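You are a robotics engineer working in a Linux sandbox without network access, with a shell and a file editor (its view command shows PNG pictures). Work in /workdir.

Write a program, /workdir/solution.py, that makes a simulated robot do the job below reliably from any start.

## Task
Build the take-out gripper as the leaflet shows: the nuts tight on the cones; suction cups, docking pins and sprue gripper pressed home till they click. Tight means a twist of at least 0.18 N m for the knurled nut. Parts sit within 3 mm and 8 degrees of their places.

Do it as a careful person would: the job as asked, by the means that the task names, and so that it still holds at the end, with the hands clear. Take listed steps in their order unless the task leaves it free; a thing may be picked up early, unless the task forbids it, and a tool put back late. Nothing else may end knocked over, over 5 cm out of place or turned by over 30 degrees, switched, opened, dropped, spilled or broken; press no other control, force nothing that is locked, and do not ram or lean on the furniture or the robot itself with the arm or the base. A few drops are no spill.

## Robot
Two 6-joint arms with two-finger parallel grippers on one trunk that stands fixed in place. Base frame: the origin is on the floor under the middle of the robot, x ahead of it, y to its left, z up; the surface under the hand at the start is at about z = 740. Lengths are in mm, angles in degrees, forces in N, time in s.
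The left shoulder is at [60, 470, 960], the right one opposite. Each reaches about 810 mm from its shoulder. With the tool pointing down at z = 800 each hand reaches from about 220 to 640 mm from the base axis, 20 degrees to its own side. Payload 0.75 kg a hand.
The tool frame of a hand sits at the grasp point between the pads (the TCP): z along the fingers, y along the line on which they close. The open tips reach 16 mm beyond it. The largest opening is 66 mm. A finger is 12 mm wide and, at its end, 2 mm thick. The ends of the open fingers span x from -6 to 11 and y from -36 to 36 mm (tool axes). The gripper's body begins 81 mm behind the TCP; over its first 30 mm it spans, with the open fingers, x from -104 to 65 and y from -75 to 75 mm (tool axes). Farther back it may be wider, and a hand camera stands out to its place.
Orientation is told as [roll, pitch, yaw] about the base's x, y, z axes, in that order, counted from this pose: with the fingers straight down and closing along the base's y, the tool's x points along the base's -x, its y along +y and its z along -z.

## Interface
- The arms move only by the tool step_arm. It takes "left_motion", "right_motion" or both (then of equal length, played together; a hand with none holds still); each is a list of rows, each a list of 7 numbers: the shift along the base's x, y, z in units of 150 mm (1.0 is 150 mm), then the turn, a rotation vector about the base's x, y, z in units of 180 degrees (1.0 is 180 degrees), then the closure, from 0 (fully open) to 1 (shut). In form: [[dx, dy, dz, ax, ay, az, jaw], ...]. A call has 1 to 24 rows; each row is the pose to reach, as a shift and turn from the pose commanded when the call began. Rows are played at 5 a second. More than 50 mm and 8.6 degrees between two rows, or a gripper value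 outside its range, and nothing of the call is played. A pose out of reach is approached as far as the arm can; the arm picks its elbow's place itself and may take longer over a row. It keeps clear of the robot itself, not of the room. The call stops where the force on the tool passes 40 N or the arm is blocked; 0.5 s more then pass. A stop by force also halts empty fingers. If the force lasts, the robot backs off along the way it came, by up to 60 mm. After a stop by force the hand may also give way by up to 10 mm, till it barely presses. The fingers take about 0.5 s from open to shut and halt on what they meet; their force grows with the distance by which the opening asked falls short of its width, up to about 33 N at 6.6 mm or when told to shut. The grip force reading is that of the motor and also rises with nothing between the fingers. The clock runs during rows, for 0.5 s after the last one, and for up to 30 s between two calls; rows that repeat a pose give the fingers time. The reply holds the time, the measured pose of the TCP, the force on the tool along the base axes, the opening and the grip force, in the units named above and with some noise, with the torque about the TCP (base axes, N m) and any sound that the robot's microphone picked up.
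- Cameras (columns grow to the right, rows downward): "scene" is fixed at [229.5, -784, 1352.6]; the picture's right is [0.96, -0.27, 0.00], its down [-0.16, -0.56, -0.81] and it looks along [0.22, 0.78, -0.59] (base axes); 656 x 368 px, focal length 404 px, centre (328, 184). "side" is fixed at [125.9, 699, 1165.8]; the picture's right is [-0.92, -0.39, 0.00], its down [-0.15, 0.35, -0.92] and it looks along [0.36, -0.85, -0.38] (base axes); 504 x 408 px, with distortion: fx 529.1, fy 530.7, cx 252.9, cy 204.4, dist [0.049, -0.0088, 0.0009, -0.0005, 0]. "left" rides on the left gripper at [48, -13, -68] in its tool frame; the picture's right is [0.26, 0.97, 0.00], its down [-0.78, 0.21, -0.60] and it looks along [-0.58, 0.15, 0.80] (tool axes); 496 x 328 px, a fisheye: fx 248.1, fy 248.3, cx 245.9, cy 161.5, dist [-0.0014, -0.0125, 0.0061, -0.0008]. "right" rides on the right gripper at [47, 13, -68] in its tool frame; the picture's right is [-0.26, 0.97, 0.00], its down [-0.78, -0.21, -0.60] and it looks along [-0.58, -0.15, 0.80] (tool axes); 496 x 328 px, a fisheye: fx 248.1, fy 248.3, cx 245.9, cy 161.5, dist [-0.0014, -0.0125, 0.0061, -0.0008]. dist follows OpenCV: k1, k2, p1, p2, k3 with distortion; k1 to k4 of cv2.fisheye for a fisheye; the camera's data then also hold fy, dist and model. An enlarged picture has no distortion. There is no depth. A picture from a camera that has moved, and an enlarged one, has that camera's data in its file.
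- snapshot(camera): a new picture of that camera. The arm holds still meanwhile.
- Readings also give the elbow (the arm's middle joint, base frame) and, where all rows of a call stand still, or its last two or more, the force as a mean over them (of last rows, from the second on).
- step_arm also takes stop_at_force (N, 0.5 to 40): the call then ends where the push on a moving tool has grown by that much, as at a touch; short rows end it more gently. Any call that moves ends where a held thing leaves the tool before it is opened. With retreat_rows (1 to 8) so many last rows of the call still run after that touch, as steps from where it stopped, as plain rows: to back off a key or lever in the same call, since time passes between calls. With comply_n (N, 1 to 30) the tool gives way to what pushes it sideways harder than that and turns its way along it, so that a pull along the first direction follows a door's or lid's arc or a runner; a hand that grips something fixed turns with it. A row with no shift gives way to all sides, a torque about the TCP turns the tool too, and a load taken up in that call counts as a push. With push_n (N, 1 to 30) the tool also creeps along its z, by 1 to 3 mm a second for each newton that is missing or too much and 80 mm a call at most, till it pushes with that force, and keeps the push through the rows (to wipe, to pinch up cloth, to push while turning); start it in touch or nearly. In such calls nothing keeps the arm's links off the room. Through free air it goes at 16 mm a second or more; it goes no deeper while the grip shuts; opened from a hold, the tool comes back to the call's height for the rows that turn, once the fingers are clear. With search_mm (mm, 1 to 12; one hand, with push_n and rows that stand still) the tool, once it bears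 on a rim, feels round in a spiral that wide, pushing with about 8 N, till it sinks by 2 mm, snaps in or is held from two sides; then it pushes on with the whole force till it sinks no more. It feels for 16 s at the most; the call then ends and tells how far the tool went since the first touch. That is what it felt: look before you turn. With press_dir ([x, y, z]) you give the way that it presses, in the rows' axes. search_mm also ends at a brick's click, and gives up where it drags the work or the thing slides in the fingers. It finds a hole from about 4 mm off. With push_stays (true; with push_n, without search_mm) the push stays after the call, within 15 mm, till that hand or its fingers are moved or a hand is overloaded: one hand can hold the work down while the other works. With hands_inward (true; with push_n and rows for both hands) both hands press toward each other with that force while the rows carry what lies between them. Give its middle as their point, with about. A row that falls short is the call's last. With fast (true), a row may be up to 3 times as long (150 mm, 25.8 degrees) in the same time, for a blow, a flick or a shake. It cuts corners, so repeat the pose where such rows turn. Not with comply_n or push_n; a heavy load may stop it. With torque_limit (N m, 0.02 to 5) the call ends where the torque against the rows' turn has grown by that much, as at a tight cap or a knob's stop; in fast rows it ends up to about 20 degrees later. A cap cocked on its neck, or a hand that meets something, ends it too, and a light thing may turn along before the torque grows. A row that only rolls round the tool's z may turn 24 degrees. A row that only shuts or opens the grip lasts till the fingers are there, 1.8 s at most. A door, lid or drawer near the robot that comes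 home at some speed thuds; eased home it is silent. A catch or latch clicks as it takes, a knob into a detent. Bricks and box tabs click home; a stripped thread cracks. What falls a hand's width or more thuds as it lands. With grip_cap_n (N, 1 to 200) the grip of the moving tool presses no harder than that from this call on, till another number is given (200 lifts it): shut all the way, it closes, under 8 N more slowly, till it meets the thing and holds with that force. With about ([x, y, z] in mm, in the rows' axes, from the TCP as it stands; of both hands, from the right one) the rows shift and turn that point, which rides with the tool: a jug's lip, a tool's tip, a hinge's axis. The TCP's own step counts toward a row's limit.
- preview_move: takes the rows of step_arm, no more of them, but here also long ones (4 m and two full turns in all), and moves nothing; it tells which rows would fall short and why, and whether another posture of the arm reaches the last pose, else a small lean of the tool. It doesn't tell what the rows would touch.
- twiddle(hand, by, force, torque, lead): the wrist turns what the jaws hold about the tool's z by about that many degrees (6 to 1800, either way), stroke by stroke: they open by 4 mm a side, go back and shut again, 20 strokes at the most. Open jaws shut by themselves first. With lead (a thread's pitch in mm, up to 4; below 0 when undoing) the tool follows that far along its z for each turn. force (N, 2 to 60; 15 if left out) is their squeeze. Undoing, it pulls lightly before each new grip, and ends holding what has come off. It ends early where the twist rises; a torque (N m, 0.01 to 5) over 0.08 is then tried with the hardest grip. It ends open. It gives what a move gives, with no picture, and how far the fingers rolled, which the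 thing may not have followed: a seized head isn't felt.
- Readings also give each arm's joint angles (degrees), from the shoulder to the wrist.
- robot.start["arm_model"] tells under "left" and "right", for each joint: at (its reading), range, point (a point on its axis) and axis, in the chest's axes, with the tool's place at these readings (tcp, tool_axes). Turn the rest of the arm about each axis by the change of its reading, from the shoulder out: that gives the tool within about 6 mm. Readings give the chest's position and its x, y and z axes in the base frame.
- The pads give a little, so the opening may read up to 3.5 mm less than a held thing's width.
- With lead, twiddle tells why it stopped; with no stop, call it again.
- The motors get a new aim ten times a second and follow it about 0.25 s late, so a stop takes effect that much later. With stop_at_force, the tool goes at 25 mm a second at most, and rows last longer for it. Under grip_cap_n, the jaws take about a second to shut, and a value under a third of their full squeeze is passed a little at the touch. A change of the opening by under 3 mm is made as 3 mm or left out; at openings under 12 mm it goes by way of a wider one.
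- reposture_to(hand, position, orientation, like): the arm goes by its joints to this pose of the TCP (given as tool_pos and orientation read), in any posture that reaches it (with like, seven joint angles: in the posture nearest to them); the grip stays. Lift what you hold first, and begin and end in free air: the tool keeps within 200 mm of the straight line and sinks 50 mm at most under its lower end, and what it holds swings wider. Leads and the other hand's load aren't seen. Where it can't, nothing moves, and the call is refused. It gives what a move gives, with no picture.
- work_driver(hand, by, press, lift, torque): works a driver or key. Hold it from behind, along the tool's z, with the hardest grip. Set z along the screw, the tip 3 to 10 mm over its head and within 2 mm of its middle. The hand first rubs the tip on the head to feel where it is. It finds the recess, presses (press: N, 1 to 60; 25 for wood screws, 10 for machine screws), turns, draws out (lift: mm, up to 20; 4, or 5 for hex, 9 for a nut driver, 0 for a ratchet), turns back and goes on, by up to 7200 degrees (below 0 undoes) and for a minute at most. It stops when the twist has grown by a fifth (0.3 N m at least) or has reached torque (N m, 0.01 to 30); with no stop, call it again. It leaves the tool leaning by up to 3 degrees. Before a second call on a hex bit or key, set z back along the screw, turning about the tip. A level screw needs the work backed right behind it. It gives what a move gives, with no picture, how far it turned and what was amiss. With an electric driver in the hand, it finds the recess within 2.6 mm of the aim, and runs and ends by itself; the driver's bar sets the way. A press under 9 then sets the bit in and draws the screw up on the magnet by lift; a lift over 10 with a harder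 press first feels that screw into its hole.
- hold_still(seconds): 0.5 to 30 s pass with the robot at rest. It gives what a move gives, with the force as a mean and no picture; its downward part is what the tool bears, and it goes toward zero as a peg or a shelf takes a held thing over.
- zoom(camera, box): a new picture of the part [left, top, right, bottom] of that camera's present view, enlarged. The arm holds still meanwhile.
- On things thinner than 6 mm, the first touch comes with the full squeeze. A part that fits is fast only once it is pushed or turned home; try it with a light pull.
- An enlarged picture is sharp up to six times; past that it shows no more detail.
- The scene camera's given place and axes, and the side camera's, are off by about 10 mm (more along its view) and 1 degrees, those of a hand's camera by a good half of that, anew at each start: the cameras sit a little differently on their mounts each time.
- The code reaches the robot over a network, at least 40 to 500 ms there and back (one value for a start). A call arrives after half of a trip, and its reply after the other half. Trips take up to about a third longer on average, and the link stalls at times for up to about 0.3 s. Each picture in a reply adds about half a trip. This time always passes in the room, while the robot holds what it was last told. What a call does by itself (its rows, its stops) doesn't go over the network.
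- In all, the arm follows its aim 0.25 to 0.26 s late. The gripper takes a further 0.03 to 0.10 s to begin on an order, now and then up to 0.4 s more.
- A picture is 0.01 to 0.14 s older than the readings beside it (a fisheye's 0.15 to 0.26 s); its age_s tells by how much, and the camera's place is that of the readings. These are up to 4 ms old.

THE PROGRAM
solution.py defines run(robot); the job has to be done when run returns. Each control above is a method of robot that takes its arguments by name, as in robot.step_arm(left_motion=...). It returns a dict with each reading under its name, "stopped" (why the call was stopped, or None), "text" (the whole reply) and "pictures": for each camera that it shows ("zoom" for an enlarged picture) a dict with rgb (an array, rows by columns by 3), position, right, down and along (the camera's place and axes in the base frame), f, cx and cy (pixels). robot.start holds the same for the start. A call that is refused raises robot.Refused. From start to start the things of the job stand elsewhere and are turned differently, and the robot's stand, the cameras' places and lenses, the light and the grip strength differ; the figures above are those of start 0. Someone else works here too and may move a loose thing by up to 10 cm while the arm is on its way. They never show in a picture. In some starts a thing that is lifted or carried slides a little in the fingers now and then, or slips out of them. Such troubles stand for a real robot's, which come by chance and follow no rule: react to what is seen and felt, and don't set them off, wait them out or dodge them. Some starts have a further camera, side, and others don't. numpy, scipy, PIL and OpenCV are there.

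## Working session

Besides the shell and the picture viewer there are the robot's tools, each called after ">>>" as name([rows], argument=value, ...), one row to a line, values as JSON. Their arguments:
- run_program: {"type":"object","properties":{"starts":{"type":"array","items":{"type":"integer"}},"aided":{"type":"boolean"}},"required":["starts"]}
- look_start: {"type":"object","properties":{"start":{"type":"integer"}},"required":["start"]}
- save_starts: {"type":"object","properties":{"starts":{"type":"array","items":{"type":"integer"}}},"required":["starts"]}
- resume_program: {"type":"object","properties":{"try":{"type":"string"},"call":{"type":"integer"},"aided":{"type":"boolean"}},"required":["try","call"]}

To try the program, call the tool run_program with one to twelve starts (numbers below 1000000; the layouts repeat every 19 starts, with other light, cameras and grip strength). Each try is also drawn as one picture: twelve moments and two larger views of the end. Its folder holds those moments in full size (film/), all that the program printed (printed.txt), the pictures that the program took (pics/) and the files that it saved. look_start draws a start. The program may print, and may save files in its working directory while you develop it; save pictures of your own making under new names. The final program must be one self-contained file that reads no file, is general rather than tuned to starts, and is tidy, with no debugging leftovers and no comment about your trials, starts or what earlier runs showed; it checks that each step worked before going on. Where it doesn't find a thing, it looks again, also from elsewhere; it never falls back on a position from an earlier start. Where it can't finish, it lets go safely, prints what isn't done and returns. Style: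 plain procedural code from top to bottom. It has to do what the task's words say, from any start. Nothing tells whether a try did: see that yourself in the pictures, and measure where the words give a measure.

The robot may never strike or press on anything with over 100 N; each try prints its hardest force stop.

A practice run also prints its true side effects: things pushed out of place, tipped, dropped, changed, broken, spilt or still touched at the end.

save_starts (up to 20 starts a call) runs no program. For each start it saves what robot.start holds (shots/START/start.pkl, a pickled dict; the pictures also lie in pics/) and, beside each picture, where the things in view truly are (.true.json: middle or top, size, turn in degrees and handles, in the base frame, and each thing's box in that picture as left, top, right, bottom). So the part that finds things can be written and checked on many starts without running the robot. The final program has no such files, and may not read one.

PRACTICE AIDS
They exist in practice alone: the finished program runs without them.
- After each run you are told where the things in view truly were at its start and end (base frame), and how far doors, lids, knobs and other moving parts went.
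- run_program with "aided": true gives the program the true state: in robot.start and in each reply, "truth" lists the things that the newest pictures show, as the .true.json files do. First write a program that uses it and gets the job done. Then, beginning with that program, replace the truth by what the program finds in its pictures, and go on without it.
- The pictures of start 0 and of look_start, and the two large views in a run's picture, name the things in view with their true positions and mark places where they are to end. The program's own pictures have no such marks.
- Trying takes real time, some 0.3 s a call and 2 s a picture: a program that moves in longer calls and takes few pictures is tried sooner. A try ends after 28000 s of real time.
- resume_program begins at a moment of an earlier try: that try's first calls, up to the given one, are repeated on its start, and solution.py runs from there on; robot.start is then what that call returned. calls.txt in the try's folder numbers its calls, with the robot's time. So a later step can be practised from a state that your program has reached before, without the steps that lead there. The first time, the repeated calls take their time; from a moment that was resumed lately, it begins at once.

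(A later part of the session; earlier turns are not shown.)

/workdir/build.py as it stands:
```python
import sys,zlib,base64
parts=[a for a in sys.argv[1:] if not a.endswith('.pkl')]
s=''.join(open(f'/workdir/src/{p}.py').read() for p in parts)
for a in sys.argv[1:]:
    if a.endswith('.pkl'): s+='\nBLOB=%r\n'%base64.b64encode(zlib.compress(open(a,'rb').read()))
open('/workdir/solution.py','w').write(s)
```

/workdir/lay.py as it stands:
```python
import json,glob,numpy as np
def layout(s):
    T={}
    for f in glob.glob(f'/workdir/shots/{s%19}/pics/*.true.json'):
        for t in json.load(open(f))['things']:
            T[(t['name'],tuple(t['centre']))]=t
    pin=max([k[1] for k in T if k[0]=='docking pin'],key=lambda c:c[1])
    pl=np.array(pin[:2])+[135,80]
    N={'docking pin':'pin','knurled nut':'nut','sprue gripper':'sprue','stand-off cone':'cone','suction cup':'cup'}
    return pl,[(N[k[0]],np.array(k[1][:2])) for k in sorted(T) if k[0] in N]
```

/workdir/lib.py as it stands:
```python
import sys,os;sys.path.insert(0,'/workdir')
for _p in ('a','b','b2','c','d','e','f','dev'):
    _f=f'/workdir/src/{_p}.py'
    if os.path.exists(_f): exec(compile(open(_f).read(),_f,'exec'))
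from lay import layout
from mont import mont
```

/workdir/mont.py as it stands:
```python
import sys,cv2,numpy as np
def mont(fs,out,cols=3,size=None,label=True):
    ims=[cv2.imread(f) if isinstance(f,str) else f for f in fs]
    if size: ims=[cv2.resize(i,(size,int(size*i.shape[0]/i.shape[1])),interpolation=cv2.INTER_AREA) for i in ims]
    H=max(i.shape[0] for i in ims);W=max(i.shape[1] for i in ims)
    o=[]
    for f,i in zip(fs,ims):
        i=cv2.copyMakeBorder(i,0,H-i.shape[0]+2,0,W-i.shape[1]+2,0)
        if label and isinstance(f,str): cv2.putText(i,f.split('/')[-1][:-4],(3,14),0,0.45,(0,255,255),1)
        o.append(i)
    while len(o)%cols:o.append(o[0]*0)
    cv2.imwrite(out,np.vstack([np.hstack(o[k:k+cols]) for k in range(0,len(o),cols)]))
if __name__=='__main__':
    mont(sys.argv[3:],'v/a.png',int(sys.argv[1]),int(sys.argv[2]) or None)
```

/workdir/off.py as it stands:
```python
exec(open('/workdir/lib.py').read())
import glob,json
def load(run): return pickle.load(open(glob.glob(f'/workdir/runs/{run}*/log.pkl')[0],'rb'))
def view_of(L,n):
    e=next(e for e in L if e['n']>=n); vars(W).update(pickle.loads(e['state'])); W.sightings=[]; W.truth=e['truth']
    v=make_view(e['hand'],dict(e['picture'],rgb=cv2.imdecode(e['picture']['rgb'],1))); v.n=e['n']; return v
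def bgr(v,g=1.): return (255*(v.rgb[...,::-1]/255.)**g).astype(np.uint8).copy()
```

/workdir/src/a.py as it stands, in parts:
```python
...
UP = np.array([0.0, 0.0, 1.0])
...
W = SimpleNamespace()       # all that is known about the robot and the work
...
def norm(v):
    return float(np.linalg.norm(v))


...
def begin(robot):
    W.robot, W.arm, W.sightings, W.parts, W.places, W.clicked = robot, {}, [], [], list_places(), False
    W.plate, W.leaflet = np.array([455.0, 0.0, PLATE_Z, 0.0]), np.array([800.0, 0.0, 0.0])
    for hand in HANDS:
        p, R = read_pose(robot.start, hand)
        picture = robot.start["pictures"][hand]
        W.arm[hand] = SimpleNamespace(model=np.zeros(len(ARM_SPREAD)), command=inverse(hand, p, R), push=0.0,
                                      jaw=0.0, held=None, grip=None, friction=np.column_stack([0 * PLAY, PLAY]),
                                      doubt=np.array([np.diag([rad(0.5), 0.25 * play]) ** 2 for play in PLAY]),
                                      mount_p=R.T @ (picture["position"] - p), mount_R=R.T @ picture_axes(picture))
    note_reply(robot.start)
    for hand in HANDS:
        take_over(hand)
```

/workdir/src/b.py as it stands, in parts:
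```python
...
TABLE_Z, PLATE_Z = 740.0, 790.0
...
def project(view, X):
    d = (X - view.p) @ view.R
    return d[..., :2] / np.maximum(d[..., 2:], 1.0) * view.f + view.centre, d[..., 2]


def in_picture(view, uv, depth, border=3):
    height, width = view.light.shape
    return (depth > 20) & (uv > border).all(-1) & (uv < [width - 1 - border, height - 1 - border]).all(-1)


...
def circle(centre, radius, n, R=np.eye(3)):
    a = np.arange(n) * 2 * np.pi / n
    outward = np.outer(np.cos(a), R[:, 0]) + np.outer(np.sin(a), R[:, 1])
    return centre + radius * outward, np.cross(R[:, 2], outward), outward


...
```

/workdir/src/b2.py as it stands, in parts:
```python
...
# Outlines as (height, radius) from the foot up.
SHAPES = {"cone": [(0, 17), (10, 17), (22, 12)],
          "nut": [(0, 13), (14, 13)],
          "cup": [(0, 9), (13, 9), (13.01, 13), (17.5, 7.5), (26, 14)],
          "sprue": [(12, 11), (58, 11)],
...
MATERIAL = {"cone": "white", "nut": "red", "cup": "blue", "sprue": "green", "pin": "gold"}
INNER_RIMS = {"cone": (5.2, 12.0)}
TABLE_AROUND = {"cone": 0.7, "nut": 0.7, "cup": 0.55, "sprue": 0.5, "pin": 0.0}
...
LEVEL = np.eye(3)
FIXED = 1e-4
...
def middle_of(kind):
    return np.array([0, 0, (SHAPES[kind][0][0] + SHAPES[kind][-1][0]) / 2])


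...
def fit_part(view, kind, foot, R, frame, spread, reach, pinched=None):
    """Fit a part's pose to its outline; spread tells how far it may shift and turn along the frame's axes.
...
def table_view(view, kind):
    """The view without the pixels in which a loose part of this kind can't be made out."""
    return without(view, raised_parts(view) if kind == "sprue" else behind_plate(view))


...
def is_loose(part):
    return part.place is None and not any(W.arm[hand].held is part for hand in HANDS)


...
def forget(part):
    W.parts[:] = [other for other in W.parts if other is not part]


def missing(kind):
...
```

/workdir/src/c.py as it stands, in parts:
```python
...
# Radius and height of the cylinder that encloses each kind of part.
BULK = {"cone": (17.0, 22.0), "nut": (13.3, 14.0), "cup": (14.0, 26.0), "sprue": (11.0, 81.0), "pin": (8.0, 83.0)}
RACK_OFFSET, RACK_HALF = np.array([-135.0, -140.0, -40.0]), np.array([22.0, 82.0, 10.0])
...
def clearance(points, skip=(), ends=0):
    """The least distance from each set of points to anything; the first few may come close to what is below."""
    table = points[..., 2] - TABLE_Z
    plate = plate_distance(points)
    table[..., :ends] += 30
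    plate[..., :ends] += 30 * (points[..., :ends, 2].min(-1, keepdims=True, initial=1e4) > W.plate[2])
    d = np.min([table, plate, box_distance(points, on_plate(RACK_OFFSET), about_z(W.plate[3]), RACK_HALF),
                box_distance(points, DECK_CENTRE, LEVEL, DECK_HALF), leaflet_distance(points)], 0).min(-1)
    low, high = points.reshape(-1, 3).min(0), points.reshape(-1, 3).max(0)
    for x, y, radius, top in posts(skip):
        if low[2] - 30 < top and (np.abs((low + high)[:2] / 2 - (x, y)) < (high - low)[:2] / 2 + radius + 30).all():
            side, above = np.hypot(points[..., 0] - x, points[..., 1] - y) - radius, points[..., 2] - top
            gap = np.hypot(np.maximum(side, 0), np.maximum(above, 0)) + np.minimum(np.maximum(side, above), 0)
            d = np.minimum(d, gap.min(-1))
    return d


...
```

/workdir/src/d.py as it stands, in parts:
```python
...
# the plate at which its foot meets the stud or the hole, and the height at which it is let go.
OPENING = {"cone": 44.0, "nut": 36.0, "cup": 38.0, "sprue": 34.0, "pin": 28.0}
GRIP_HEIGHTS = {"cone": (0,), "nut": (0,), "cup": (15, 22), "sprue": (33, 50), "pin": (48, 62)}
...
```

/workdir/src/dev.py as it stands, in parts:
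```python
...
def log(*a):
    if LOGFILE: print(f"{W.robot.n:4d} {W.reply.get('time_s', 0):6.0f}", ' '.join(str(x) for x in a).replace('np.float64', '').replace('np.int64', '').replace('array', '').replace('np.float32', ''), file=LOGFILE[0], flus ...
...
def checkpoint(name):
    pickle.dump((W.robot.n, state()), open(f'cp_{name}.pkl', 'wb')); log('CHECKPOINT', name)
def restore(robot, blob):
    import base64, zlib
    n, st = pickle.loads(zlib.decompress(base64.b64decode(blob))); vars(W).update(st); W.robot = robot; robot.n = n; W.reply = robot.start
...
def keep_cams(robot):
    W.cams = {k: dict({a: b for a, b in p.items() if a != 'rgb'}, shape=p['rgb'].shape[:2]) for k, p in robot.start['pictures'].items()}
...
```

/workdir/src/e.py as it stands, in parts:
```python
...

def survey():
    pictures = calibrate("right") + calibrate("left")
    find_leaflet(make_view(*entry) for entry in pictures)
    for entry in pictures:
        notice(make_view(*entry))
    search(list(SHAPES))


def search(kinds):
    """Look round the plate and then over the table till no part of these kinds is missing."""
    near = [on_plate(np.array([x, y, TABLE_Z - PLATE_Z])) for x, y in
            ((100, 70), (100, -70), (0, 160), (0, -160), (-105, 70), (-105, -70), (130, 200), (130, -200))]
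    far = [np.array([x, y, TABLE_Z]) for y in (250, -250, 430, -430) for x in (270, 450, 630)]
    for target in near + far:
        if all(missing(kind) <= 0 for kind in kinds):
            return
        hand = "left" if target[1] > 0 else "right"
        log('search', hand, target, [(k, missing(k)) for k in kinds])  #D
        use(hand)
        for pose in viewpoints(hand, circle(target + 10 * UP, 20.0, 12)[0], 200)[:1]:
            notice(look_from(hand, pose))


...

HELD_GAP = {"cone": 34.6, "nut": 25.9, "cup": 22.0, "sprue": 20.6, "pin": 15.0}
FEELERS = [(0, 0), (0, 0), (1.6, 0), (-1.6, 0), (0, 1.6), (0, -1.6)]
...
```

```bash
cd /workdir && ls -d runs/00[6-9]* && python3 - <<'E'
import pickle,glob
exec(open('lib.py').read())
for d in sorted(glob.glob('runs/00[6-9]*'))[:40]:
    try: L=pickle.load(open(d+'/log.pkl','rb'))
    except Exception as e: print(d,e); continue
    print(d,len(L),[ (e.get('tag')) for e in L if isinstance(e,dict)][-12:])
print({k:(type(v),getattr(v,'shape',None)) for k,v in L[-1].items()})
E
sed -n 1,40p src/xlib.py
```

```text
runs/006_start10
runs/007_start10
runs/008_start10
runs/009_start10
runs/006_start10 2 ['twiddled']
runs/007_start10 2 ['turned']
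runs/008_start10 2 ['up']
runs/009_start10 2 ['up']
{'arm': (<class 'dict'>, None), 'sightings': (<class 'list'>, None), 'parts': (<class 'list'>, None), 'cams': (<class 'dict'>, None), 'plate': (<class 'numpy.ndarray'>, (4,)), 'leaflet': (<class 'numpy.ndarray'>, (3,)), 'tag': (<class 'str'>, None), 'covariance': (<class 'numpy.ndarray'>, (38, 38))}
from traceback import print_exc
GRIP = {'cone': None, 'nut': None, 'cup': 15., 'sprue': 33., 'pin': 48.}
def x_setup(robot, pl, P):
    begin(robot); keep_cams(robot); W.plate = np.array([pl[0], pl[1], 790, 0.]); W.leaflet = np.array([pl[0] + 160, pl[1], 0.])
    P = P + [('pin', np.array(pl) + [-135, -80.]), ('pin', np.array(pl) + [-135, -140.])]
    W.parts = [SimpleNamespace(kind=k, foot=np.r_[xy, 747. if k == 'pin' else 740.]) for k, xy in P]
def x_calibrate(h):
    use(h); sg = 1 if h == 'right' else -1
    for i, (sw, tilt, flip, d) in enumerate([(0, 5, 0, 230), (50, 15, 0, 190), (-50, 25, 0, 190), (0, 35, 0, 170), (45, 30, 1, 200)]):
        p, R = viewpoint(h, W.plate[:3], rad(sg * sw), rad(tilt), flip, d)
        while clearance(placed(hand_points(66), [(p, R)]))[0] < 25: p = within_reach(h, p + [0, 0, 10], R)
        if not reachable(h, p, R): print('unreachable view', h, i); continue
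        W.tag = 'cal'; travel(h, p, R, rest=2); v = look(h); ok = sight_plate(v, 70 if i < 3 else 0)
        print(h, i, ok, ok and (int(v.fitted.edges.good.sum()), len(v.fitted.edges.good)), W.plate, np.degrees(W.arm[h].model[:6]), W.arm[h].model[8:11], W.arm[h].model[14:], W.sightings[-1].miss[:3])
def near(kind, xy): return min((p for p in W.parts if p.kind == kind), key=lambda p: norm(p.foot[:2] - xy))
def grip_pose(part, heading, tilt, flip):
    R = attitude(heading, tilt, flip); hc = GRIP[part.kind] or 2.5 + 5.5 * np.sin(tilt) + 5 * np.cos(tilt)
    return part.foot + hc * UP - (11 if part.kind in ('cone', 'nut', 'cup') else 6) * R[:, 2], R
def x_pick(h, part, swing=0, tilt=0, flip=0, cap=None):
    arm = W.arm[h]; heading = bearing(h, part.foot) + rad(swing); r, H = BULK[part.kind]
    p, R = grip_pose(part, heading, rad(tilt), flip); up = max(part.foot[2] + H + 12 + 16 - p[2], 25)
    arm.jaw = 1 - (2 * r + 14) / 66
    W.tag = 'hover'; travel(h, p + up * UP, R, rest=2); say('hover', h, p + up * UP)
    v = look_at(h, part.foot + H / 2 * UP, 50); f = fit_part(v, part.kind, part.foot, np.eye(3), np.eye(3), [10, 10, .3, 1e-4, 1e-4, 1e-4], 9)
    print('   fit', f and (f.foot - part.foot, round(f.share, 2))); part.foot = f.foot
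    p, R = grip_pose(part, heading, rad(tilt), flip)
    print('   clear', clearance(placed(hand_points(arm.gap), [(p, R)]), [part], 10))
    glide(h, p + (up - 8) * UP, R); say('over', h, p + (up - 8) * UP)
    glide(h, p + 4 * UP, R, step=8); say('down', h, p + 4 * UP); settle(h, p, R, 1.3, 3); say('settled', h, p)
    set_opening(h, 0, 3, **({'grip_cap_n': cap} if cap else {})); say('shut', h, p)
    p1, R1 = true_pose(h); arm.held = part; arm.held_R = R1.T; arm.held_foot = R1.T @ (part.foot - p1); arm.held_foot[1] = 0; arm.tilt, arm.flip = rad(tilt), flip
    glide(h, within_reach(h, p1 + 45 * UP, R), R, step=10, rest=2); say('lifted', h); x_inhand(h)
def x_inhand(h, update=True):
    arm = W.arm[h]; p, R = true_pose(h); H = BULK[arm.held.kind][1]
    v = look_at(h, p + R @ (arm.held_foot + arm.held_R[:, 2] * H / 2), H / 2 + 18); p, R = true_pose(h, v.q)
    f = fit_part(v, arm.held.kind, p + R @ arm.held_foot, R @ arm.held_R, R, [2, 1, 2, rad(1), rad(3), rad(1)], 3)
    if f:
        print('   inhand', arm.held_foot, '->', R.T @ (f.foot - p), 'axis', np.degrees(arm.held_R[:2, 2]), '->', np.degrees((R.T @ f.R)[:2, 2]), 'share', round(f.share, 2), f.spread[:3], np.degrees(f.spread[3:]))
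        cv2.imwrite(f'fit_{W.robot.n:04d}.png', drawfit(v, f.edges))
        if update: arm.held_foot, arm.held_R = R.T @ (f.foot - p), R.T @ f.R
```

```bash
cd /workdir && cat > t7.py <<'E'
exec(open('off.py').read())
# radius residuals per outline piece for standing parts
res={}
for d in sorted(glob.glob('runs/011*')):
    L=pickle.load(open(d+'/log.pkl','rb'))
    for e in L[20:]:
        v=view_of(L,e['n'])
        for part in W.parts:
            if part.kind=='cone' or not is_loose(part): continue
            uv,dep=project(v,part.foot+middle_of(part.kind))
            if not in_picture(v,uv,dep,30) or v.f/norm(part.foot-v.p)<1.5: continue
            fit=fit_part(table_view(v,part.kind),part.kind,part.foot,LEVEL,LEVEL,[4,4,.3,FIXED,FIXED,FIXED],4)
            if fit is None or fit.share<.4: continue
            E=fit.edges; z=E.X[:,2]-fit.foot[2]; ok=(E.strength>.2)&(np.abs(E.offset)<3)
            for zz,o in zip(z[ok],E.offset[ok]/fit.scale): res.setdefault((part.kind,int(round(zz/3)*3)),[]).append(o)
for k in sorted(res): print(k,len(res[k]),round(float(np.median(res[k])),2),end='; ')
E
python3 t7.py
```

```text
('cup', 0) 70 0.04; ('cup', 3) 5 -0.09; ('cup', 12) 71 0.04; ('cup', 24) 2 0.75; ('cup', 27) 141 0.33; ('nut', 0) 112 -0.09; ('nut', 3) 24 0.09; ('nut', 6) 24 0.0; ('nut', 9) 24 -0.04; ('nut', 12) 24 -0.02; ('nut', 15) 173 -0.05; ('pin', 12) 5 -0.02; ('pin', 15) 2 -0.12; ('pin', 18) 3 -0.04; ('pin', 21) 4 0.02; ('pin', 24) 4 0.12; ('pin', 27) 4 0.0; ('pin', 30) 4 -0.23; ('pin', 33) 4 -0.02; ('pin', 36) 4 -0.06; ('pin', 39) 4 -0.01; ('pin', 42) 4 0.01; ('pin', 45) 4 -0.04; ('pin', 48) 4 -0.0; ('pin', 51) 3 0.08; ('pin', 54) 2 0.12; ('pin', 57) 2 0.02; ('pin', 60) 2 0.03; ('pin', 63) 2 0.02; ('pin', 66) 2 0.08; ('sprue', 12) 19 0.05; ('sprue', 15) 4 -0.47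; ('sprue', 18) 4 -0.48; ('sprue', 21) 4 -0.36; ('sprue', 24) 4 -0.37; ('sprue', 27) 4 -0.24; ('sprue', 30) 4 -0.38; ('sprue', 33) 4 -0.6; ('sprue', 36) 4 -0.65; ('sprue', 39) 4 -0.28; ('sprue', 42) 4 -0.71; ('sprue', 45) 4 -0.35; ('sprue', 48) 2 -0.92; ('sprue', 51) 4 -0.41; ('sprue', 54) 4 -0.29; ('sprue', 57) 21 -0.08; 
```

```bash
cd /workdir && python3 - <<'E'
import re
def sub(f,a,b,n=1):
    s=open(f'src/{f}.py').read(); assert s.count(a)>=1,(f,a); open(f'src/{f}.py','w').write(s.replace(a,b) if n==0 else s.replace(a,b,n))
sub('b2','"cone": [(0, 17), (10, 17), (22, 12)]','"cone": [(0, 17.9), (12, 17.9), (22, 13)]')
sub('b2','(17.5, 7.5), (26, 14)]','(17.5, 7.5), (26, 14.3)]')
sub('b2','{"cone": (5.2, 12.0)}','{"cone": (5.45, 13.0)}')
sub('c','"cone": (17.0, 22.0), "nut": (13.3, 14.0), "cup": (14.0, 26.0)','"cone": (17.9, 22.0), "nut": (13.3, 14.0), "cup": (14.3, 26.0)')
sub('c','initial=1e4) > W.plate[2])','initial=1e4) > W.plate[2] - 4)')
sub('d','OPENING = {"cone": 44.0','OPENING = {"cone": 45.0')
sub('e','"cone": 34.6, "nut"','"cone": 34.2, "nut"')
sub('b2','''    W.parts[:] = [other for other in W.parts if other is not part]
''','''    W.parts[:] = [other for other in W.parts if other is not part]
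    W.last_seen[part.kind] = np.r_[part.foot[:2], TABLE_Z]
''')
sub('a','''    W.plate, W.leaflet =''','''    W.last_seen = {}
    W.plate, W.leaflet =''')
sub('e','''    for target in near + far:
''','''    last = [W.last_seen[kind] for kind in kinds if kind in W.last_seen]
    for target in last + near + far:
''')
sub('e','''circle(target + 10 * UP, 20.0, 12)[0], 200)[:1]:''','''circle(target + 10 * UP, 20.0, 12)[0], 240)[:1]:''')
sub('f','''    survey()
    checkpoint('survey')  #D
''','''    if 'BLOB' not in globals():  #D
        survey()  #D
    checkpoint('survey')  #D
''')
sub('f','''    begin(robot)
    keep_cams(robot)  #D
''','''    if 'BLOB' in globals(): restore(robot, BLOB)  #D
    else: begin(robot); keep_cams(robot)  #D
''')
E
cat > sub.py <<'E'
def sub(f,a,b,n=1):
    s=open(f'/workdir/src/{f}.py').read(); assert s.count(a)==1 or (n==0 and a in s),(f,a,s.count(a)); open(f'/workdir/src/{f}.py','w').write(s.replace(a,b))
E
python3 build.py a b b2 c d e dev f && python3 -c "import solution"
```

```text
(no output)
```

>>> run_program(starts=[0,1,2,5,6,7,9,10,11,13,16,17], aided=true)

```text
start 0: the program ran to its end; ended at 760 s after 392 calls; force stops 2, the hardest at 40 N; side effects: none; picture: runs/012_start0/film.png
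truly, at the start (base frame, mm): stand-off cone middle [544.0, -21.0, 751.0], turned 9.0 degrees; stand-off cone middle [269.0, -59.0, 751.0], turned -110.0 degrees; stand-off cone middle [339.0, -5.0, 751.0], turned 125.0 degrees; stand-off cone middle [447.0, 83.0, 751.0], turned 43.0 degrees; knurled nut middle [338.0, 92.0, 747.0], turned 1.0 degrees; suction cup middle [284.0, -378.0, 753.0], turned 76.0 degrees; knurled nut middle [489.0, 278.0, 747.0], turned -138.0 degrees; suction cup middle [441.0, -408.0, 753.0], turned -148.0 degrees; knurled nut middle [394.0, 240.0, 747.0], turned -170.0 degrees; suction cup middle [474.0, -216.0, 753.0], turned 97.0 degrees; knurled nut middle [377.0, -307.0, 747.0], turned -78.0 degrees; suction cup middle [547.0, -176.0, 753.0], turned 80.0 degrees; docking pin middle [320.0, -140.0, 786.0], turned -90.0 degrees; docking pin middle [320.0, -200.0, 786.0], turned -90.0 degrees; sprue gripper middle [388.0, -202.0, 780.0], turned -132.0 degrees; leaflet middle [738.0, -60.0, 873.0], turned -91.0 degrees
truly, at the end (base frame, mm): stand-off cone middle [497.0, -17.0, 801.0], turned 11.0 degrees; stand-off cone middle [497.0, -104.0, 801.0], turned 100.0 degrees; stand-off cone middle [413.0, -103.0, 801.0], turned 146.0 degrees; stand-off cone middle [413.0, -16.0, 801.0], turned 86.0 degrees; knurled nut middle [497.0, -104.0, 819.0], turned -82.0 degrees; suction cup middle [284.0, -378.0, 753.0], turned 76.0 degrees; knurled nut middle [413.0, -16.0, 828.0], turned -167.0 degrees; suction cup middle [441.0, -408.0, 753.0], turned -148.0 degrees; knurled nut middle [497.0, -17.0, 828.0], turned -70.0 degrees; suction cup middle [474.0, -216.0, 753.0], turned 97.0 degrees; knurled nut middle [413.0, -103.0, 828.0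], turned -59.0 degrees; suction cup middle [547.0, -176.0, 753.0], turned 80.0 degrees; docking pin middle [320.0, -140.0, 786.0], turned -90.0 degrees; docking pin middle [320.0, -200.0, 786.0], turned -90.0 degrees; sprue gripper middle [388.0, -202.0, 780.0], turned -132.0 degrees
Not finished: the right hand was stopped: stopped in row 8 (right hand): the force on the tool passed its limit at 40 N (the readings are from after the stop); the commanded pose is now the measured one

start 1: the program ran to its end; ended at 547 s after 350 calls; force stops 3, the hardest at 50 N; side effects: none; picture: runs/012_start1/film.png
truly, at the start (base frame, mm): stand-off cone middle [251.0, 343.0, 751.0], turned 173.0 degrees; stand-off cone middle [388.0, 299.0, 751.0], turned 169.0 degrees; stand-off cone middle [315.0, 227.0, 751.0], turned 123.0 degrees; stand-off cone middle [456.0, 275.0, 751.0], turned 7.0 degrees; knurled nut middle [382.0, 448.0, 747.0], turned -163.0 degrees; suction cup middle [367.0, -71.0, 753.0], turned -23.0 degrees; knurled nut middle [505.0, 141.0, 747.0], turned -120.0 degrees; suction cup middle [510.0, -14.0, 753.0], turned 2.0 degrees; knurled nut middle [306.0, 343.0, 747.0], turned 57.0 degrees; suction cup middle [442.0, -4.0, 753.0], turned 154.0 degrees; knurled nut middle [464.0, 379.0, 747.0], turned -118.0 degrees; suction cup middle [219.0, -33.0, 753.0], turned 49.0 degrees; docking pin middle [270.0, 60.0, 786.0], turned -90.0 degrees; docking pin middle [270.0, 0.0, 786.0], turned -90.0 degrees; sprue gripper middle [339.0, -165.0, 780.0], turned 59.0 degrees
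truly, at the end (base frame, mm): stand-off cone middle [363.0, 184.0, 801.0], turned 163.0 degrees; stand-off cone middle [447.0, 96.0, 801.0], turned 37.0 degrees; stand-off cone middle [447.0, 183.0, 801.0], turned 81.0 degrees; stand-off cone middle [363.0, 96.0, 801.0], turned 47.0 degrees; knurled nut middle [363.0, 183.0, 828.0], turned 156.0 degrees; suction cup middle [367.0, -71.0, 753.0], turned -23.0 degrees; knurled nut middle [447.0, 183.0, 828.0], turned 20.0 degrees; suction cup middle [510.0, -14.0, 753.0], turned 2.0 degrees; knurled nut middle [447.0, 96.0, 828.0], turned 47.0 degrees; suction cup middle [442.0, -4.0, 753.0], turned 154.0 degrees; knurled nut middle [363.0, 96.0, 819.0], turned 177.0 degrees; suction cup middle [219.0, -33.0, 753.0], turned 49.0 degrees; docking pin middle [270.0, 60.0, 786.0], turned -90.0 degrees; docking pin middle [270.0, 0.0, 786.0], turned -90.0 degrees; sprue gripper middle [339.0, -165.0, 780.0], turned 59.0 degrees
Not finished: the left hand was stopped: stopped in row 11 (left hand): the held thing left the tool; the commanded pose is now the measured one

start 2: the program ran to its end; ended at 553 s after 365 calls; force stops 1, the hardest at 47 N; side effects: none; picture: runs/012_start2/film.png
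truly, at the start (base frame, mm): stand-off cone middle [494.0, 331.0, 751.0], turned 143.0 degrees; stand-off cone middle [287.0, 474.0, 751.0], turned 78.0 degrees; stand-off cone middle [552.0, 493.0, 751.0], turned -163.0 degrees; stand-off cone middle [518.0, 192.0, 751.0], turned 74.0 degrees; knurled nut middle [291.0, 416.0, 747.0], turned -50.0 degrees; suction cup middle [500.0, 47.0, 753.0], turned 91.0 degrees; knurled nut middle [283.0, 332.0, 747.0], turned 17.0 degrees; suction cup middle [308.0, 221.0, 753.0], turned -153.0 degrees; knurled nut middle [405.0, 306.0, 747.0], turned -48.0 degrees; suction cup middle [523.0, -188.0, 753.0], turned 103.0 degrees; knurled nut middle [520.0, 124.0, 747.0], turned -157.0 degrees; suction cup middle [408.0, -69.0, 753.0], turned -65.0 degrees; docking pin middle [270.0, 60.0, 786.0], turned -90.0 degrees; docking pin middle [270.0, 0.0, 786.0], turned -90.0 degrees; sprue gripper middle [343.0, -143.0, 780.0], turned 123.0 degrees; leaflet middle [679.0, 223.0, 873.0], turned -88.0 degrees
truly, at the end (base frame, mm): stand-off cone middle [363.0, 97.0, 801.0], turned 112.0 degrees; stand-off cone middle [447.0, 96.0, 801.0], turned 35.0 degrees; stand-off cone middle [363.0, 184.0, 801.0], turned 156.0 degrees; stand-off cone middle [447.0, 184.0, 801.0], turned -156.0 degrees; knurled nut middle [447.0, 96.0, 828.0], turned -79.0 degrees; suction cup middle [500.0, 47.0, 753.0], turned 91.0 degrees; knurled nut middle [447.0, 183.0, 828.0], turned 2.0 degrees; suction cup middle [308.0, 221.0, 753.0], turned -153.0 degrees; knurled nut middle [363.0, 183.0, 828.0], turned -18.0 degrees; suction cup middle [523.0, -188.0, 753.0], turned 103.0 degrees; knurled nut middle [363.0, 96.0, 819.0], turned -119.0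 degrees; suction cup middle [408.0, -69.0, 753.0], turned -65.0 degrees; docking pin middle [270.0, 60.0, 786.0], turned -90.0 degrees; docking pin middle [270.0, 0.0, 786.0], turned -90.0 degrees; sprue gripper middle [343.0, -143.0, 780.0], turned 123.0 degrees
Not finished: the left hand was stopped: stopped in row 8 (left hand): the force on the tool passed its limit at 47 N (the readings are from after the stop); the commanded pose is now the measured one

start 5: the program ran to its end; ended at 995 s after 485 calls; force stops 1, the hardest at 40 N; side effects: none; picture: runs/012_start5/film.png
truly, at the start (base frame, mm): stand-off cone middle [474.0, 215.0, 751.0], turned 16.0 degrees; stand-off cone middle [424.0, 317.0, 751.0], turned -24.0 degrees; stand-off cone middle [353.0, 241.0, 751.0], turned 56.0 degrees; stand-off cone middle [331.0, 22.0, 751.0], turned 104.0 degrees; knurled nut middle [295.0, 93.0, 747.0], turned 128.0 degrees; suction cup middle [469.0, -330.0, 753.0], turned -94.0 degrees; knurled nut middle [383.0, 144.0, 747.0], turned 13.0 degrees; suction cup middle [519.0, -321.0, 753.0], turned -108.0 degrees; knurled nut middle [547.0, 173.0, 747.0], turned 74.0 degrees; suction cup middle [495.0, -162.0, 753.0], turned 79.0 degrees; knurled nut middle [594.0, 88.0, 747.0], turned -180.0 degrees; suction cup middle [565.0, -38.0, 753.0], turned 126.0 degrees; docking pin middle [320.0, -90.0, 786.0], turned -90.0 degrees; docking pin middle [320.0, -150.0, 786.0], turned -90.0 degrees; sprue gripper middle [352.0, -251.0, 780.0], turned -70.0 degrees
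truly, at the end (base frame, mm): stand-off cone middle [497.0, 33.0, 801.0], turned 35.0 degrees; stand-off cone middle [413.0, -54.0, 801.0], turned -2.0 degrees; stand-off cone middle [413.0, 34.0, 801.0], turned 156.0 degrees; stand-off cone middle [497.0, -53.0, 801.0], turned 80.0 degrees; knurled nut middle [497.0, -54.0, 819.0], turned 22.0 degrees; suction cup middle [469.0, -330.0, 753.0], turned -94.0 degrees; knurled nut middle [413.0, 33.0, 819.0], turned -164.0 degrees; suction cup middle [519.0, -321.0, 753.0], turned -108.0 degrees; knurled nut middle [497.0, 33.0, 828.0], turned 57.0 degrees; suction cup middle [495.0, -162.0, 753.0], turned 79.0 degrees; knurled nut middle [413.0, -54.0, 828.0], turned -167.0 degrees; suction cup middle [565.0, -38.0, 753.0], turned 126.0 degrees; docking pin middle [320.0, -90.0, 786.0], turned -90.0 degrees; docking pin middle [320.0, -150.0, 786.0], turned -90.0 degrees; sprue gripper middle [352.0, -251.0, 780.0], turned -70.0 degrees
Not finished: the left hand was stopped: stopped in row 6 (left hand): the held thing left the tool; the commanded pose is now the measured one

start 6: the program ran to its end; ended at 654 s after 368 calls; force stops 0; side effects: none; picture: runs/012_start6/film.png
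truly, at the start (base frame, mm): stand-off cone middle [360.0, 166.0, 751.0], turned 100.0 degrees; stand-off cone middle [457.0, -206.0, 751.0], turned 0.0 degrees; stand-off cone middle [206.0, 59.0, 751.0], turned 174.0 degrees; stand-off cone middle [457.0, -67.0, 751.0], turned 150.0 degrees; knurled nut middle [294.0, 247.0, 747.0], turned -146.0 degrees; suction cup middle [454.0, -425.0, 753.0], turned -175.0 degrees; knurled nut middle [471.0, 167.0, 747.0], turned -77.0 degrees; suction cup middle [312.0, -384.0, 753.0], turned 54.0 degrees; knurled nut middle [222.0, -35.0, 747.0], turned 8.0 degrees; suction cup middle [304.0, 26.0, 753.0], turned -1.0 degrees; knurled nut middle [222.0, 183.0, 747.0], turned -5.0 degrees; suction cup middle [273.0, -228.0, 753.0], turned 1.0 degrees; docking pin middle [220.0, -190.0, 786.0], turned -90.0 degrees; docking pin middle [220.0, -250.0, 786.0], turned -90.0 degrees; sprue gripper middle [371.0, -272.0, 780.0], turned -79.0 degrees; leaflet middle [641.0, -153.0, 873.0], turned -95.0 degrees
truly, at the end (base frame, mm): stand-off cone middle [313.0, -67.0, 801.0], turned 80.0 degrees; stand-off cone middle [397.0, -154.0, 801.0], turned 39.0 degrees; stand-off cone middle [397.0, -67.0, 801.0], turned -61.0 degrees; stand-off cone middle [313.0, -153.0, 801.0], turned 14.0 degrees; knurled nut middle [397.0, -67.0, 828.0], turned -33.0 degrees; suction cup middle [454.0, -425.0, 753.0], turned -175.0 degrees; knurled nut middle [313.0, -67.0, 828.0], turned -107.0 degrees; suction cup middle [312.0, -384.0, 753.0], turned 54.0 degrees; knurled nut middle [397.0, -154.0, 819.0], turned -179.0 degrees; suction cup middle [304.0, 26.0, 753.0], turned -1.0 degrees; knurled nut middle [313.0, -154.0, 828.0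], turned 95.0 degrees; suction cup middle [273.0, -228.0, 753.0], turned 1.0 degrees; docking pin middle [220.0, -190.0, 786.0], turned -90.0 degrees; docking pin middle [220.0, -250.0, 786.0], turned -90.0 degrees; sprue gripper middle [371.0, -272.0, 780.0], turned -79.0 degrees
Not finished: the right hand was stopped: stopped in row 8 (right hand): the held thing left the tool; the commanded pose is now the measured one

start 7: the program ran to its end; ended at 988 s after 544 calls; force stops 2, the hardest at 51 N; side effects: none; picture: runs/012_start7/film.png
truly, at the start (base frame, mm): stand-off cone middle [577.0, 242.0, 751.0], turned 127.0 degrees; stand-off cone middle [710.0, 383.0, 751.0], turned 117.0 degrees; stand-off cone middle [494.0, 273.0, 751.0], turned -32.0 degrees; stand-off cone middle [643.0, 139.0, 751.0], turned -12.0 degrees; knurled nut middle [457.0, 333.0, 747.0], turned 162.0 degrees; suction cup middle [625.0, -125.0, 753.0], turned 62.0 degrees; knurled nut middle [519.0, 365.0, 747.0], turned -180.0 degrees; suction cup middle [530.0, -81.0, 753.0], turned -85.0 degrees; knurled nut middle [551.0, 477.0, 747.0], turned -177.0 degrees; suction cup middle [571.0, -256.0, 753.0], turned 21.0 degrees; knurled nut middle [368.0, 10.0, 747.0], turned -72.0 degrees; suction cup middle [473.0, -179.0, 753.0], turned 98.0 degrees; docking pin middle [420.0, 10.0, 786.0], turned -90.0 degrees; docking pin middle [420.0, -50.0, 786.0], turned -90.0 degrees; sprue gripper middle [594.0, -59.0, 780.0], turned -167.0 degrees
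truly, at the end (base frame, mm): stand-off cone middle [513.0, 47.0, 801.0], turned 155.0 degrees; stand-off cone middle [597.0, 133.0, 801.0], turned 87.0 degrees; stand-off cone middle [513.0, 134.0, 801.0], turned 88.0 degrees; stand-off cone middle [597.0, 46.0, 801.0], turned 56.0 degrees; knurled nut middle [513.0, 133.0, 819.0], turned 65.0 degrees; suction cup middle [625.0, -125.0, 753.0], turned 62.0 degrees; knurled nut middle [597.0, 46.0, 828.0], turned 30.0 degrees; suction cup middle [530.0, -81.0, 753.0], turned -85.0 degrees; knurled nut middle [597.0, 133.0, 828.0], turned 120.0 degrees; suction cup middle [571.0, -256.0, 753.0], turned 21.0 degrees; knurled nut middle [513.0, 46.0, 819.0], turned -120.0 degrees; suction cup middle [473.0, -179.0, 753.0], turned 98.0 degrees; docking pin middle [420.0, 10.0, 786.0], turned -90.0 degrees; docking pin middle [420.0, -50.0, 786.0], turned -90.0 degrees; sprue gripper middle [594.0, -59.0, 780.0], turned -167.0 degrees
Not finished: the left hand was stopped: stopped in row 8 (left hand): the force on the tool passed its limit at 51 N (the readings are from after the stop); the commanded pose is now the measured one

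start 9: the program ran to its end; ended at 1163 s after 673 calls; force stops 1, the hardest at 49 N; side effects: none; picture: runs/012_start9/film.png
truly, at the start (base frame, mm): stand-off cone middle [398.0, 73.0, 751.0], turned -40.0 degrees; stand-off cone middle [346.0, 161.0, 751.0], turned 7.0 degrees; stand-off cone middle [423.0, 358.0, 751.0], turned 72.0 degrees; stand-off cone middle [478.0, 189.0, 751.0], turned -124.0 degrees; knurled nut middle [597.0, -109.0, 747.0], turned -126.0 degrees; suction cup middle [351.0, -72.0, 753.0], turned 30.0 degrees; knurled nut middle [419.0, 135.0, 747.0], turned -11.0 degrees; suction cup middle [477.0, -398.0, 753.0], turned 16.0 degrees; knurled nut middle [408.0, 209.0, 747.0], turned -37.0 degrees; suction cup middle [467.0, -246.0, 753.0], turned -136.0 degrees; knurled nut middle [592.0, 101.0, 747.0], turned -130.0 degrees; suction cup middle [587.0, -193.0, 753.0], turned -101.0 degrees; docking pin middle [370.0, -140.0, 786.0], turned -90.0 degrees; docking pin middle [370.0, -200.0, 786.0], turned -90.0 degrees; sprue gripper middle [328.0, 62.0, 780.0], turned -106.0 degrees
truly, at the end (base frame, mm): stand-off cone middle [547.0, -104.0, 801.0], turned 20.0 degrees; stand-off cone middle [463.0, -104.0, 801.0], turned 116.0 degrees; stand-off cone middle [547.0, -17.0, 801.0], turned -80.0 degrees; stand-off cone middle [463.0, -17.0, 801.0], turned -174.0 degrees; knurled nut middle [547.0, -104.0, 828.0], turned -91.0 degrees; suction cup middle [351.0, -72.0, 753.0], turned 30.0 degrees; knurled nut middle [463.0, -17.0, 819.0], turned -81.0 degrees; suction cup middle [477.0, -398.0, 753.0], turned 16.0 degrees; knurled nut middle [463.0, -104.0, 819.0], turned 125.0 degrees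; suction cup middle [467.0, -246.0, 753.0], turned -136.0 degrees; knurled nut middle [547.0, -17.0, 819.0], turned -155.0 degrees; suction cup middle [587.0, -193.0, 753.0], turned -101.0 degrees; docking pin middle [370.0, -140.0, 786.0], turned -90.0 degrees; docking pin middle [370.0, -200.0, 786.0], turned -90.0 degrees; sprue gripper middle [328.0, 62.0, 780.0], turned -106.0 degrees
Not finished: the right hand was stopped: stopped in row 13 (right hand): the held thing left the tool; the commanded pose is now the measured one

start 10: the program ran to its end; ended at 814 s after 388 calls; force stops 3, the hardest at 50 N; side effects: none; picture: runs/012_start10/film.png
truly, at the start (base frame, mm): stand-off cone middle [277.0, 316.0, 751.0], turned -45.0 degrees; stand-off cone middle [283.0, 205.0, 751.0], turned -106.0 degrees; stand-off cone middle [375.0, 267.0, 751.0], turned -99.0 degrees; stand-off cone middle [263.0, 133.0, 751.0], turned 142.0 degrees; knurled nut middle [430.0, 172.0, 747.0], turned 158.0 degrees; suction cup middle [397.0, -183.0, 753.0], turned -32.0 degrees; knurled nut middle [470.0, -8.0, 747.0], turned -168.0 degrees; suction cup middle [236.0, -360.0, 753.0], turned 75.0 degrees; knurled nut middle [204.0, -36.0, 747.0], turned -51.0 degrees; suction cup middle [352.0, -261.0, 753.0], turned 160.0 degrees; knurled nut middle [458.0, 42.0, 747.0], turned -130.0 degrees; suction cup middle [473.0, -114.0, 753.0], turned -31.0 degrees; docking pin middle [220.0, -90.0, 786.0], turned -90.0 degrees; docking pin middle [220.0, -150.0, 786.0], turned -90.0 degrees; sprue gripper middle [207.0, 20.0, 780.0], turned -160.0 degrees; leaflet middle [639.0, 46.0, 873.0], turned -82.0 degrees
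truly, at the end (base frame, mm): stand-off cone middle [397.0, -53.0, 801.0], turned 35.0 degrees; stand-off cone middle [397.0, 33.0, 801.0], turned -106.0 degrees; stand-off cone middle [313.0, -53.0, 801.0], turned -109.0 degrees; stand-off cone middle [313.0, 33.0, 801.0], turned 120.0 degrees; knurled nut middle [397.0, 34.0, 828.0], turned 148.0 degrees; suction cup middle [397.0, -183.0, 753.0], turned -32.0 degrees; knurled nut middle [313.0, -53.0, 828.0], turned 10.0 degrees; suction cup middle [236.0, -360.0, 753.0], turned 75.0 degrees; knurled nut middle [397.0, -54.0, 819.0], turned -12.0 degrees; suction cup middle [352.0, -261.0, 753.0], turned 160.0 degrees; knurled nut middle [313.0, 33.0, 828.0], turned -12.0 degrees; suction cup middle [473.0, -114.0, 753.0], turned -31.0 degrees; docking pin middle [220.0, -90.0, 786.0], turned -90.0 degrees; docking pin middle [220.0, -150.0, 786.0], turned -90.0 degrees; sprue gripper middle [207.0, 21.0, 780.0], turned -160.0 degrees
Not finished: the right hand was stopped: stopped in row 11 (right hand): the held thing left the tool; the commanded pose is now the measured one

start 11: the program ran to its end; ended at 680 s after 449 calls; force stops 2, the hardest at 52 N; side effects: none; picture: runs/012_start11/film.png
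truly, at the start (base frame, mm): stand-off cone middle [454.0, 183.0, 751.0], turned -74.0 degrees; stand-off cone middle [505.0, 267.0, 751.0], turned -165.0 degrees; stand-off cone middle [399.0, 258.0, 751.0], turned -99.0 degrees; stand-off cone middle [553.0, 173.0, 751.0], turned 130.0 degrees; knurled nut middle [369.0, 92.0, 747.0], turned -124.0 degrees; suction cup middle [460.0, -149.0, 753.0], turned -97.0 degrees; knurled nut middle [334.0, -20.0, 747.0], turned -70.0 degrees; suction cup middle [567.0, -163.0, 753.0], turned 16.0 degrees; knurled nut middle [608.0, 35.0, 747.0], turned 6.0 degrees; suction cup middle [518.0, -274.0, 753.0], turned 46.0 degrees; knurled nut middle [392.0, 188.0, 747.0], turned -7.0 degrees; suction cup middle [457.0, -331.0, 753.0], turned -69.0 degrees; docking pin middle [370.0, -90.0, 786.0], turned -90.0 degrees; docking pin middle [370.0, -150.0, 786.0], turned -90.0 degrees; sprue gripper middle [532.0, -335.0, 780.0], turned 169.0 degrees
truly, at the end (base frame, mm): stand-off cone middle [463.0, 34.0, 801.0], turned -84.0 degrees; stand-off cone middle [547.0, 34.0, 801.0], turned -125.0 degrees; stand-off cone middle [547.0, -53.0, 801.0], turned -146.0 degrees; stand-off cone middle [463.0, -54.0, 801.0], turned 130.0 degrees; knurled nut middle [547.0, -54.0, 828.0], turned -141.0 degrees; suction cup middle [460.0, -149.0, 753.0], turned -97.0 degrees; knurled nut middle [463.0, -54.0, 819.0], turned 32.0 degrees; suction cup middle [567.0, -163.0, 753.0], turned 16.0 degrees; knurled nut middle [547.0, 33.0, 828.0], turned 5.0 degrees; suction cup middle [518.0, -274.0, 753.0], turned 46.0 degrees; knurled nut middle [463.0, 33.0, 828.0], turned -16.0 degrees; suction cup middle [457.0, -331.0, 753.0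], turned -69.0 degrees; docking pin middle [370.0, -90.0, 786.0], turned -90.0 degrees; docking pin middle [370.0, -150.0, 786.0], turned -90.0 degrees; sprue gripper middle [532.0, -335.0, 780.0], turned 169.0 degrees
Not finished: the right hand was stopped: stopped in row 6 (right hand): the held thing left the tool; the commanded pose is now the measured one

start 13: the program ran to its end; ended at 593 s after 371 calls; force stops 0; side effects: none; picture: runs/012_start13/film.png
truly, at the start (base frame, mm): stand-off cone middle [356.0, -120.0, 751.0], turned 28.0 degrees; stand-off cone middle [397.0, 60.0, 751.0], turned -58.0 degrees; stand-off cone middle [511.0, 97.0, 751.0], turned 65.0 degrees; stand-off cone middle [297.0, 39.0, 751.0], turned -107.0 degrees; knurled nut middle [397.0, 238.0, 747.0], turned 46.0 degrees; suction cup middle [571.0, -194.0, 753.0], turned 141.0 degrees; knurled nut middle [505.0, 221.0, 747.0], turned 24.0 degrees; suction cup middle [485.0, -271.0, 753.0], turned -129.0 degrees; knurled nut middle [391.0, 179.0, 747.0], turned 27.0 degrees; suction cup middle [429.0, -442.0, 753.0], turned -137.0 degrees; knurled nut middle [276.0, -269.0, 747.0], turned -48.0 degrees; suction cup middle [441.0, -360.0, 753.0], turned -103.0 degrees; docking pin middle [320.0, -190.0, 786.0], turned -90.0 degrees; docking pin middle [320.0, -250.0, 786.0], turned -90.0 degrees; sprue gripper middle [428.0, -278.0, 780.0], turned 90.0 degrees
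truly, at the end (base frame, mm): stand-off cone middle [413.0, -153.0, 801.0], turned 70.0 degrees; stand-off cone middle [497.0, -66.0, 801.0], turned -117.0 degrees; stand-off cone middle [413.0, -67.0, 801.0], turned 45.0 degrees; stand-off cone middle [497.0, -153.0, 801.0], turned -128.0 degrees; knurled nut middle [497.0, -67.0, 828.0], turned 148.0 degrees; suction cup middle [571.0, -194.0, 753.0], turned 141.0 degrees; knurled nut middle [413.0, -67.0, 828.0], turned 14.0 degrees; suction cup middle [485.0, -271.0, 753.0], turned -129.0 degrees; knurled nut middle [413.0, -154.0, 819.0], turned 72.0 degrees; suction cup middle [429.0, -442.0, 753.0], turned -137.0 degrees; knurled nut middle [497.0, -154.0, 828.0], turned -5.0 degrees; suction cup middle [441.0, -360.0, 753.0], turned -103.0 degrees; docking pin middle [320.0, -190.0, 786.0], turned -90.0 degrees; docking pin middle [320.0, -250.0, 786.0], turned -90.0 degrees; sprue gripper middle [428.0, -278.0, 780.0], turned 90.0 degrees
Not finished: the right hand was stopped: stopped in row 8 (right hand): the held thing left the tool; the commanded pose is now the measured one

start 16: the program ran to its end; ended at 1194 s after 668 calls; force stops 3, the hardest at 42 N; side effects: none; picture: runs/012_start16/film.png
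truly, at the start (base frame, mm): stand-off cone middle [344.0, 298.0, 751.0], turned -79.0 degrees; stand-off cone middle [590.0, 367.0, 751.0], turned -29.0 degrees; stand-off cone middle [543.0, 216.0, 751.0], turned -45.0 degrees; stand-off cone middle [610.0, 157.0, 751.0], turned -164.0 degrees; knurled nut middle [596.0, 288.0, 747.0], turned 70.0 degrees; suction cup middle [604.0, 7.0, 753.0], turned 49.0 degrees; knurled nut middle [384.0, 120.0, 747.0], turned 76.0 degrees; suction cup middle [517.0, -178.0, 753.0], turned 1.0 degrees; knurled nut middle [521.0, 427.0, 747.0], turned -142.0 degrees; suction cup middle [397.0, -261.0, 753.0], turned 11.0 degrees; knurled nut middle [405.0, 244.0, 747.0], turned 36.0 degrees; suction cup middle [325.0, -222.0, 753.0], turned -168.0 degrees; docking pin middle [370.0, -40.0, 786.0], turned -90.0 degrees; docking pin middle [370.0, -100.0, 786.0], turned -90.0 degrees; sprue gripper middle [595.0, -219.0, 780.0], turned 139.0 degrees
truly, at the end (base frame, mm): stand-off cone middle [547.0, -4.0, 801.0], turned 71.0 degrees; stand-off cone middle [463.0, 83.0, 801.0], turned -29.0 degrees; stand-off cone middle [547.0, 83.0, 801.0], turned -55.0 degrees; stand-off cone middle [463.0, -4.0, 801.0], turned 88.0 degrees; knurled nut middle [463.0, -4.0, 819.0], turned 6.0 degrees; suction cup middle [604.0, 7.0, 753.0], turned 49.0 degrees; knurled nut middle [547.0, -4.0, 819.0], turned 35.0 degrees; suction cup middle [517.0, -178.0, 753.0], turned 1.0 degrees; knurled nut middle [547.0, 83.0, 828.0], turned -143.0 degrees; suction cup middle [397.0, -261.0, 753.0], turned 11.0 degrees; knurled nut middle [463.0, 83.0, 819.0], turned -37.0 degrees; suction cup middle [325.0, -222.0, 753.0], turned -168.0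 degrees; docking pin middle [370.0, -40.0, 786.0], turned -90.0 degrees; docking pin middle [370.0, -100.0, 786.0], turned -90.0 degrees; sprue gripper middle [595.0, -219.0, 780.0], turned 139.0 degrees
Not finished: the left hand was stopped: stopped in row 10 (left hand): the held thing left the tool; the commanded pose is now the measured one

start 17: the program ran to its end; ended at 699 s after 409 calls; force stops 3, the hardest at 43 N; side effects: none; picture: runs/012_start17/film.png
truly, at the start (base frame, mm): stand-off cone middle [445.0, 372.0, 751.0], turned -178.0 degrees; stand-off cone middle [411.0, -152.0, 751.0], turned -99.0 degrees; stand-off cone middle [452.0, 283.0, 751.0], turned 50.0 degrees; stand-off cone middle [289.0, 243.0, 751.0], turned 149.0 degrees; knurled nut middle [512.0, -10.0, 747.0], turned 162.0 degrees; suction cup middle [304.0, -263.0, 753.0], turned -112.0 degrees; knurled nut middle [391.0, 327.0, 747.0], turned 47.0 degrees; suction cup middle [517.0, -69.0, 753.0], turned -107.0 degrees; knurled nut middle [291.0, 172.0, 747.0], turned -85.0 degrees; suction cup middle [342.0, -336.0, 753.0], turned -150.0 degrees; knurled nut middle [518.0, 102.0, 747.0], turned 42.0 degrees; suction cup middle [487.0, -128.0, 753.0], turned 46.0 degrees; docking pin middle [270.0, -90.0, 786.0], turned -90.0 degrees; docking pin middle [270.0, -150.0, 786.0], turned -90.0 degrees; sprue gripper middle [385.0, 121.0, 780.0], turned 115.0 degrees; leaflet middle [668.0, -24.0, 873.0], turned -90.0 degrees
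truly, at the end (base frame, mm): stand-off cone middle [363.0, 33.0, 801.0], turned 123.0 degrees; stand-off cone middle [447.0, -53.0, 801.0], turned -134.0 degrees; stand-off cone middle [363.0, -53.0, 801.0], turned 10.0 degrees; stand-off cone middle [447.0, 34.0, 801.0], turned -81.0 degrees; knurled nut middle [447.0, -54.0, 828.0], turned -125.0 degrees; suction cup middle [304.0, -263.0, 753.0], turned -112.0 degrees; knurled nut middle [363.0, 33.0, 828.0], turned 19.0 degrees; suction cup middle [517.0, -69.0, 753.0], turned -107.0 degrees; knurled nut middle [363.0, -54.0, 819.0], turned -171.0 degrees; suction cup middle [342.0, -336.0, 753.0], turned -150.0 degrees; knurled nut middle [447.0, 33.0, 828.0], turned -11.0 degrees; suction cup middle [487.0, -128.0, 753.0], turned 46.0 degrees; docking pin middle [270.0, -90.0, 786.0], turned -90.0 degrees; docking pin middle [270.0, -150.0, 786.0], turned -90.0 degrees; sprue gripper middle [385.0, 121.0, 780.0], turned 115.0 degrees
Not finished: the right hand was stopped: stopped in row 7 (right hand): the force on the tool passed its limit at 42 N (the readings are from after the stop); the commanded pose is now the measured one
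```

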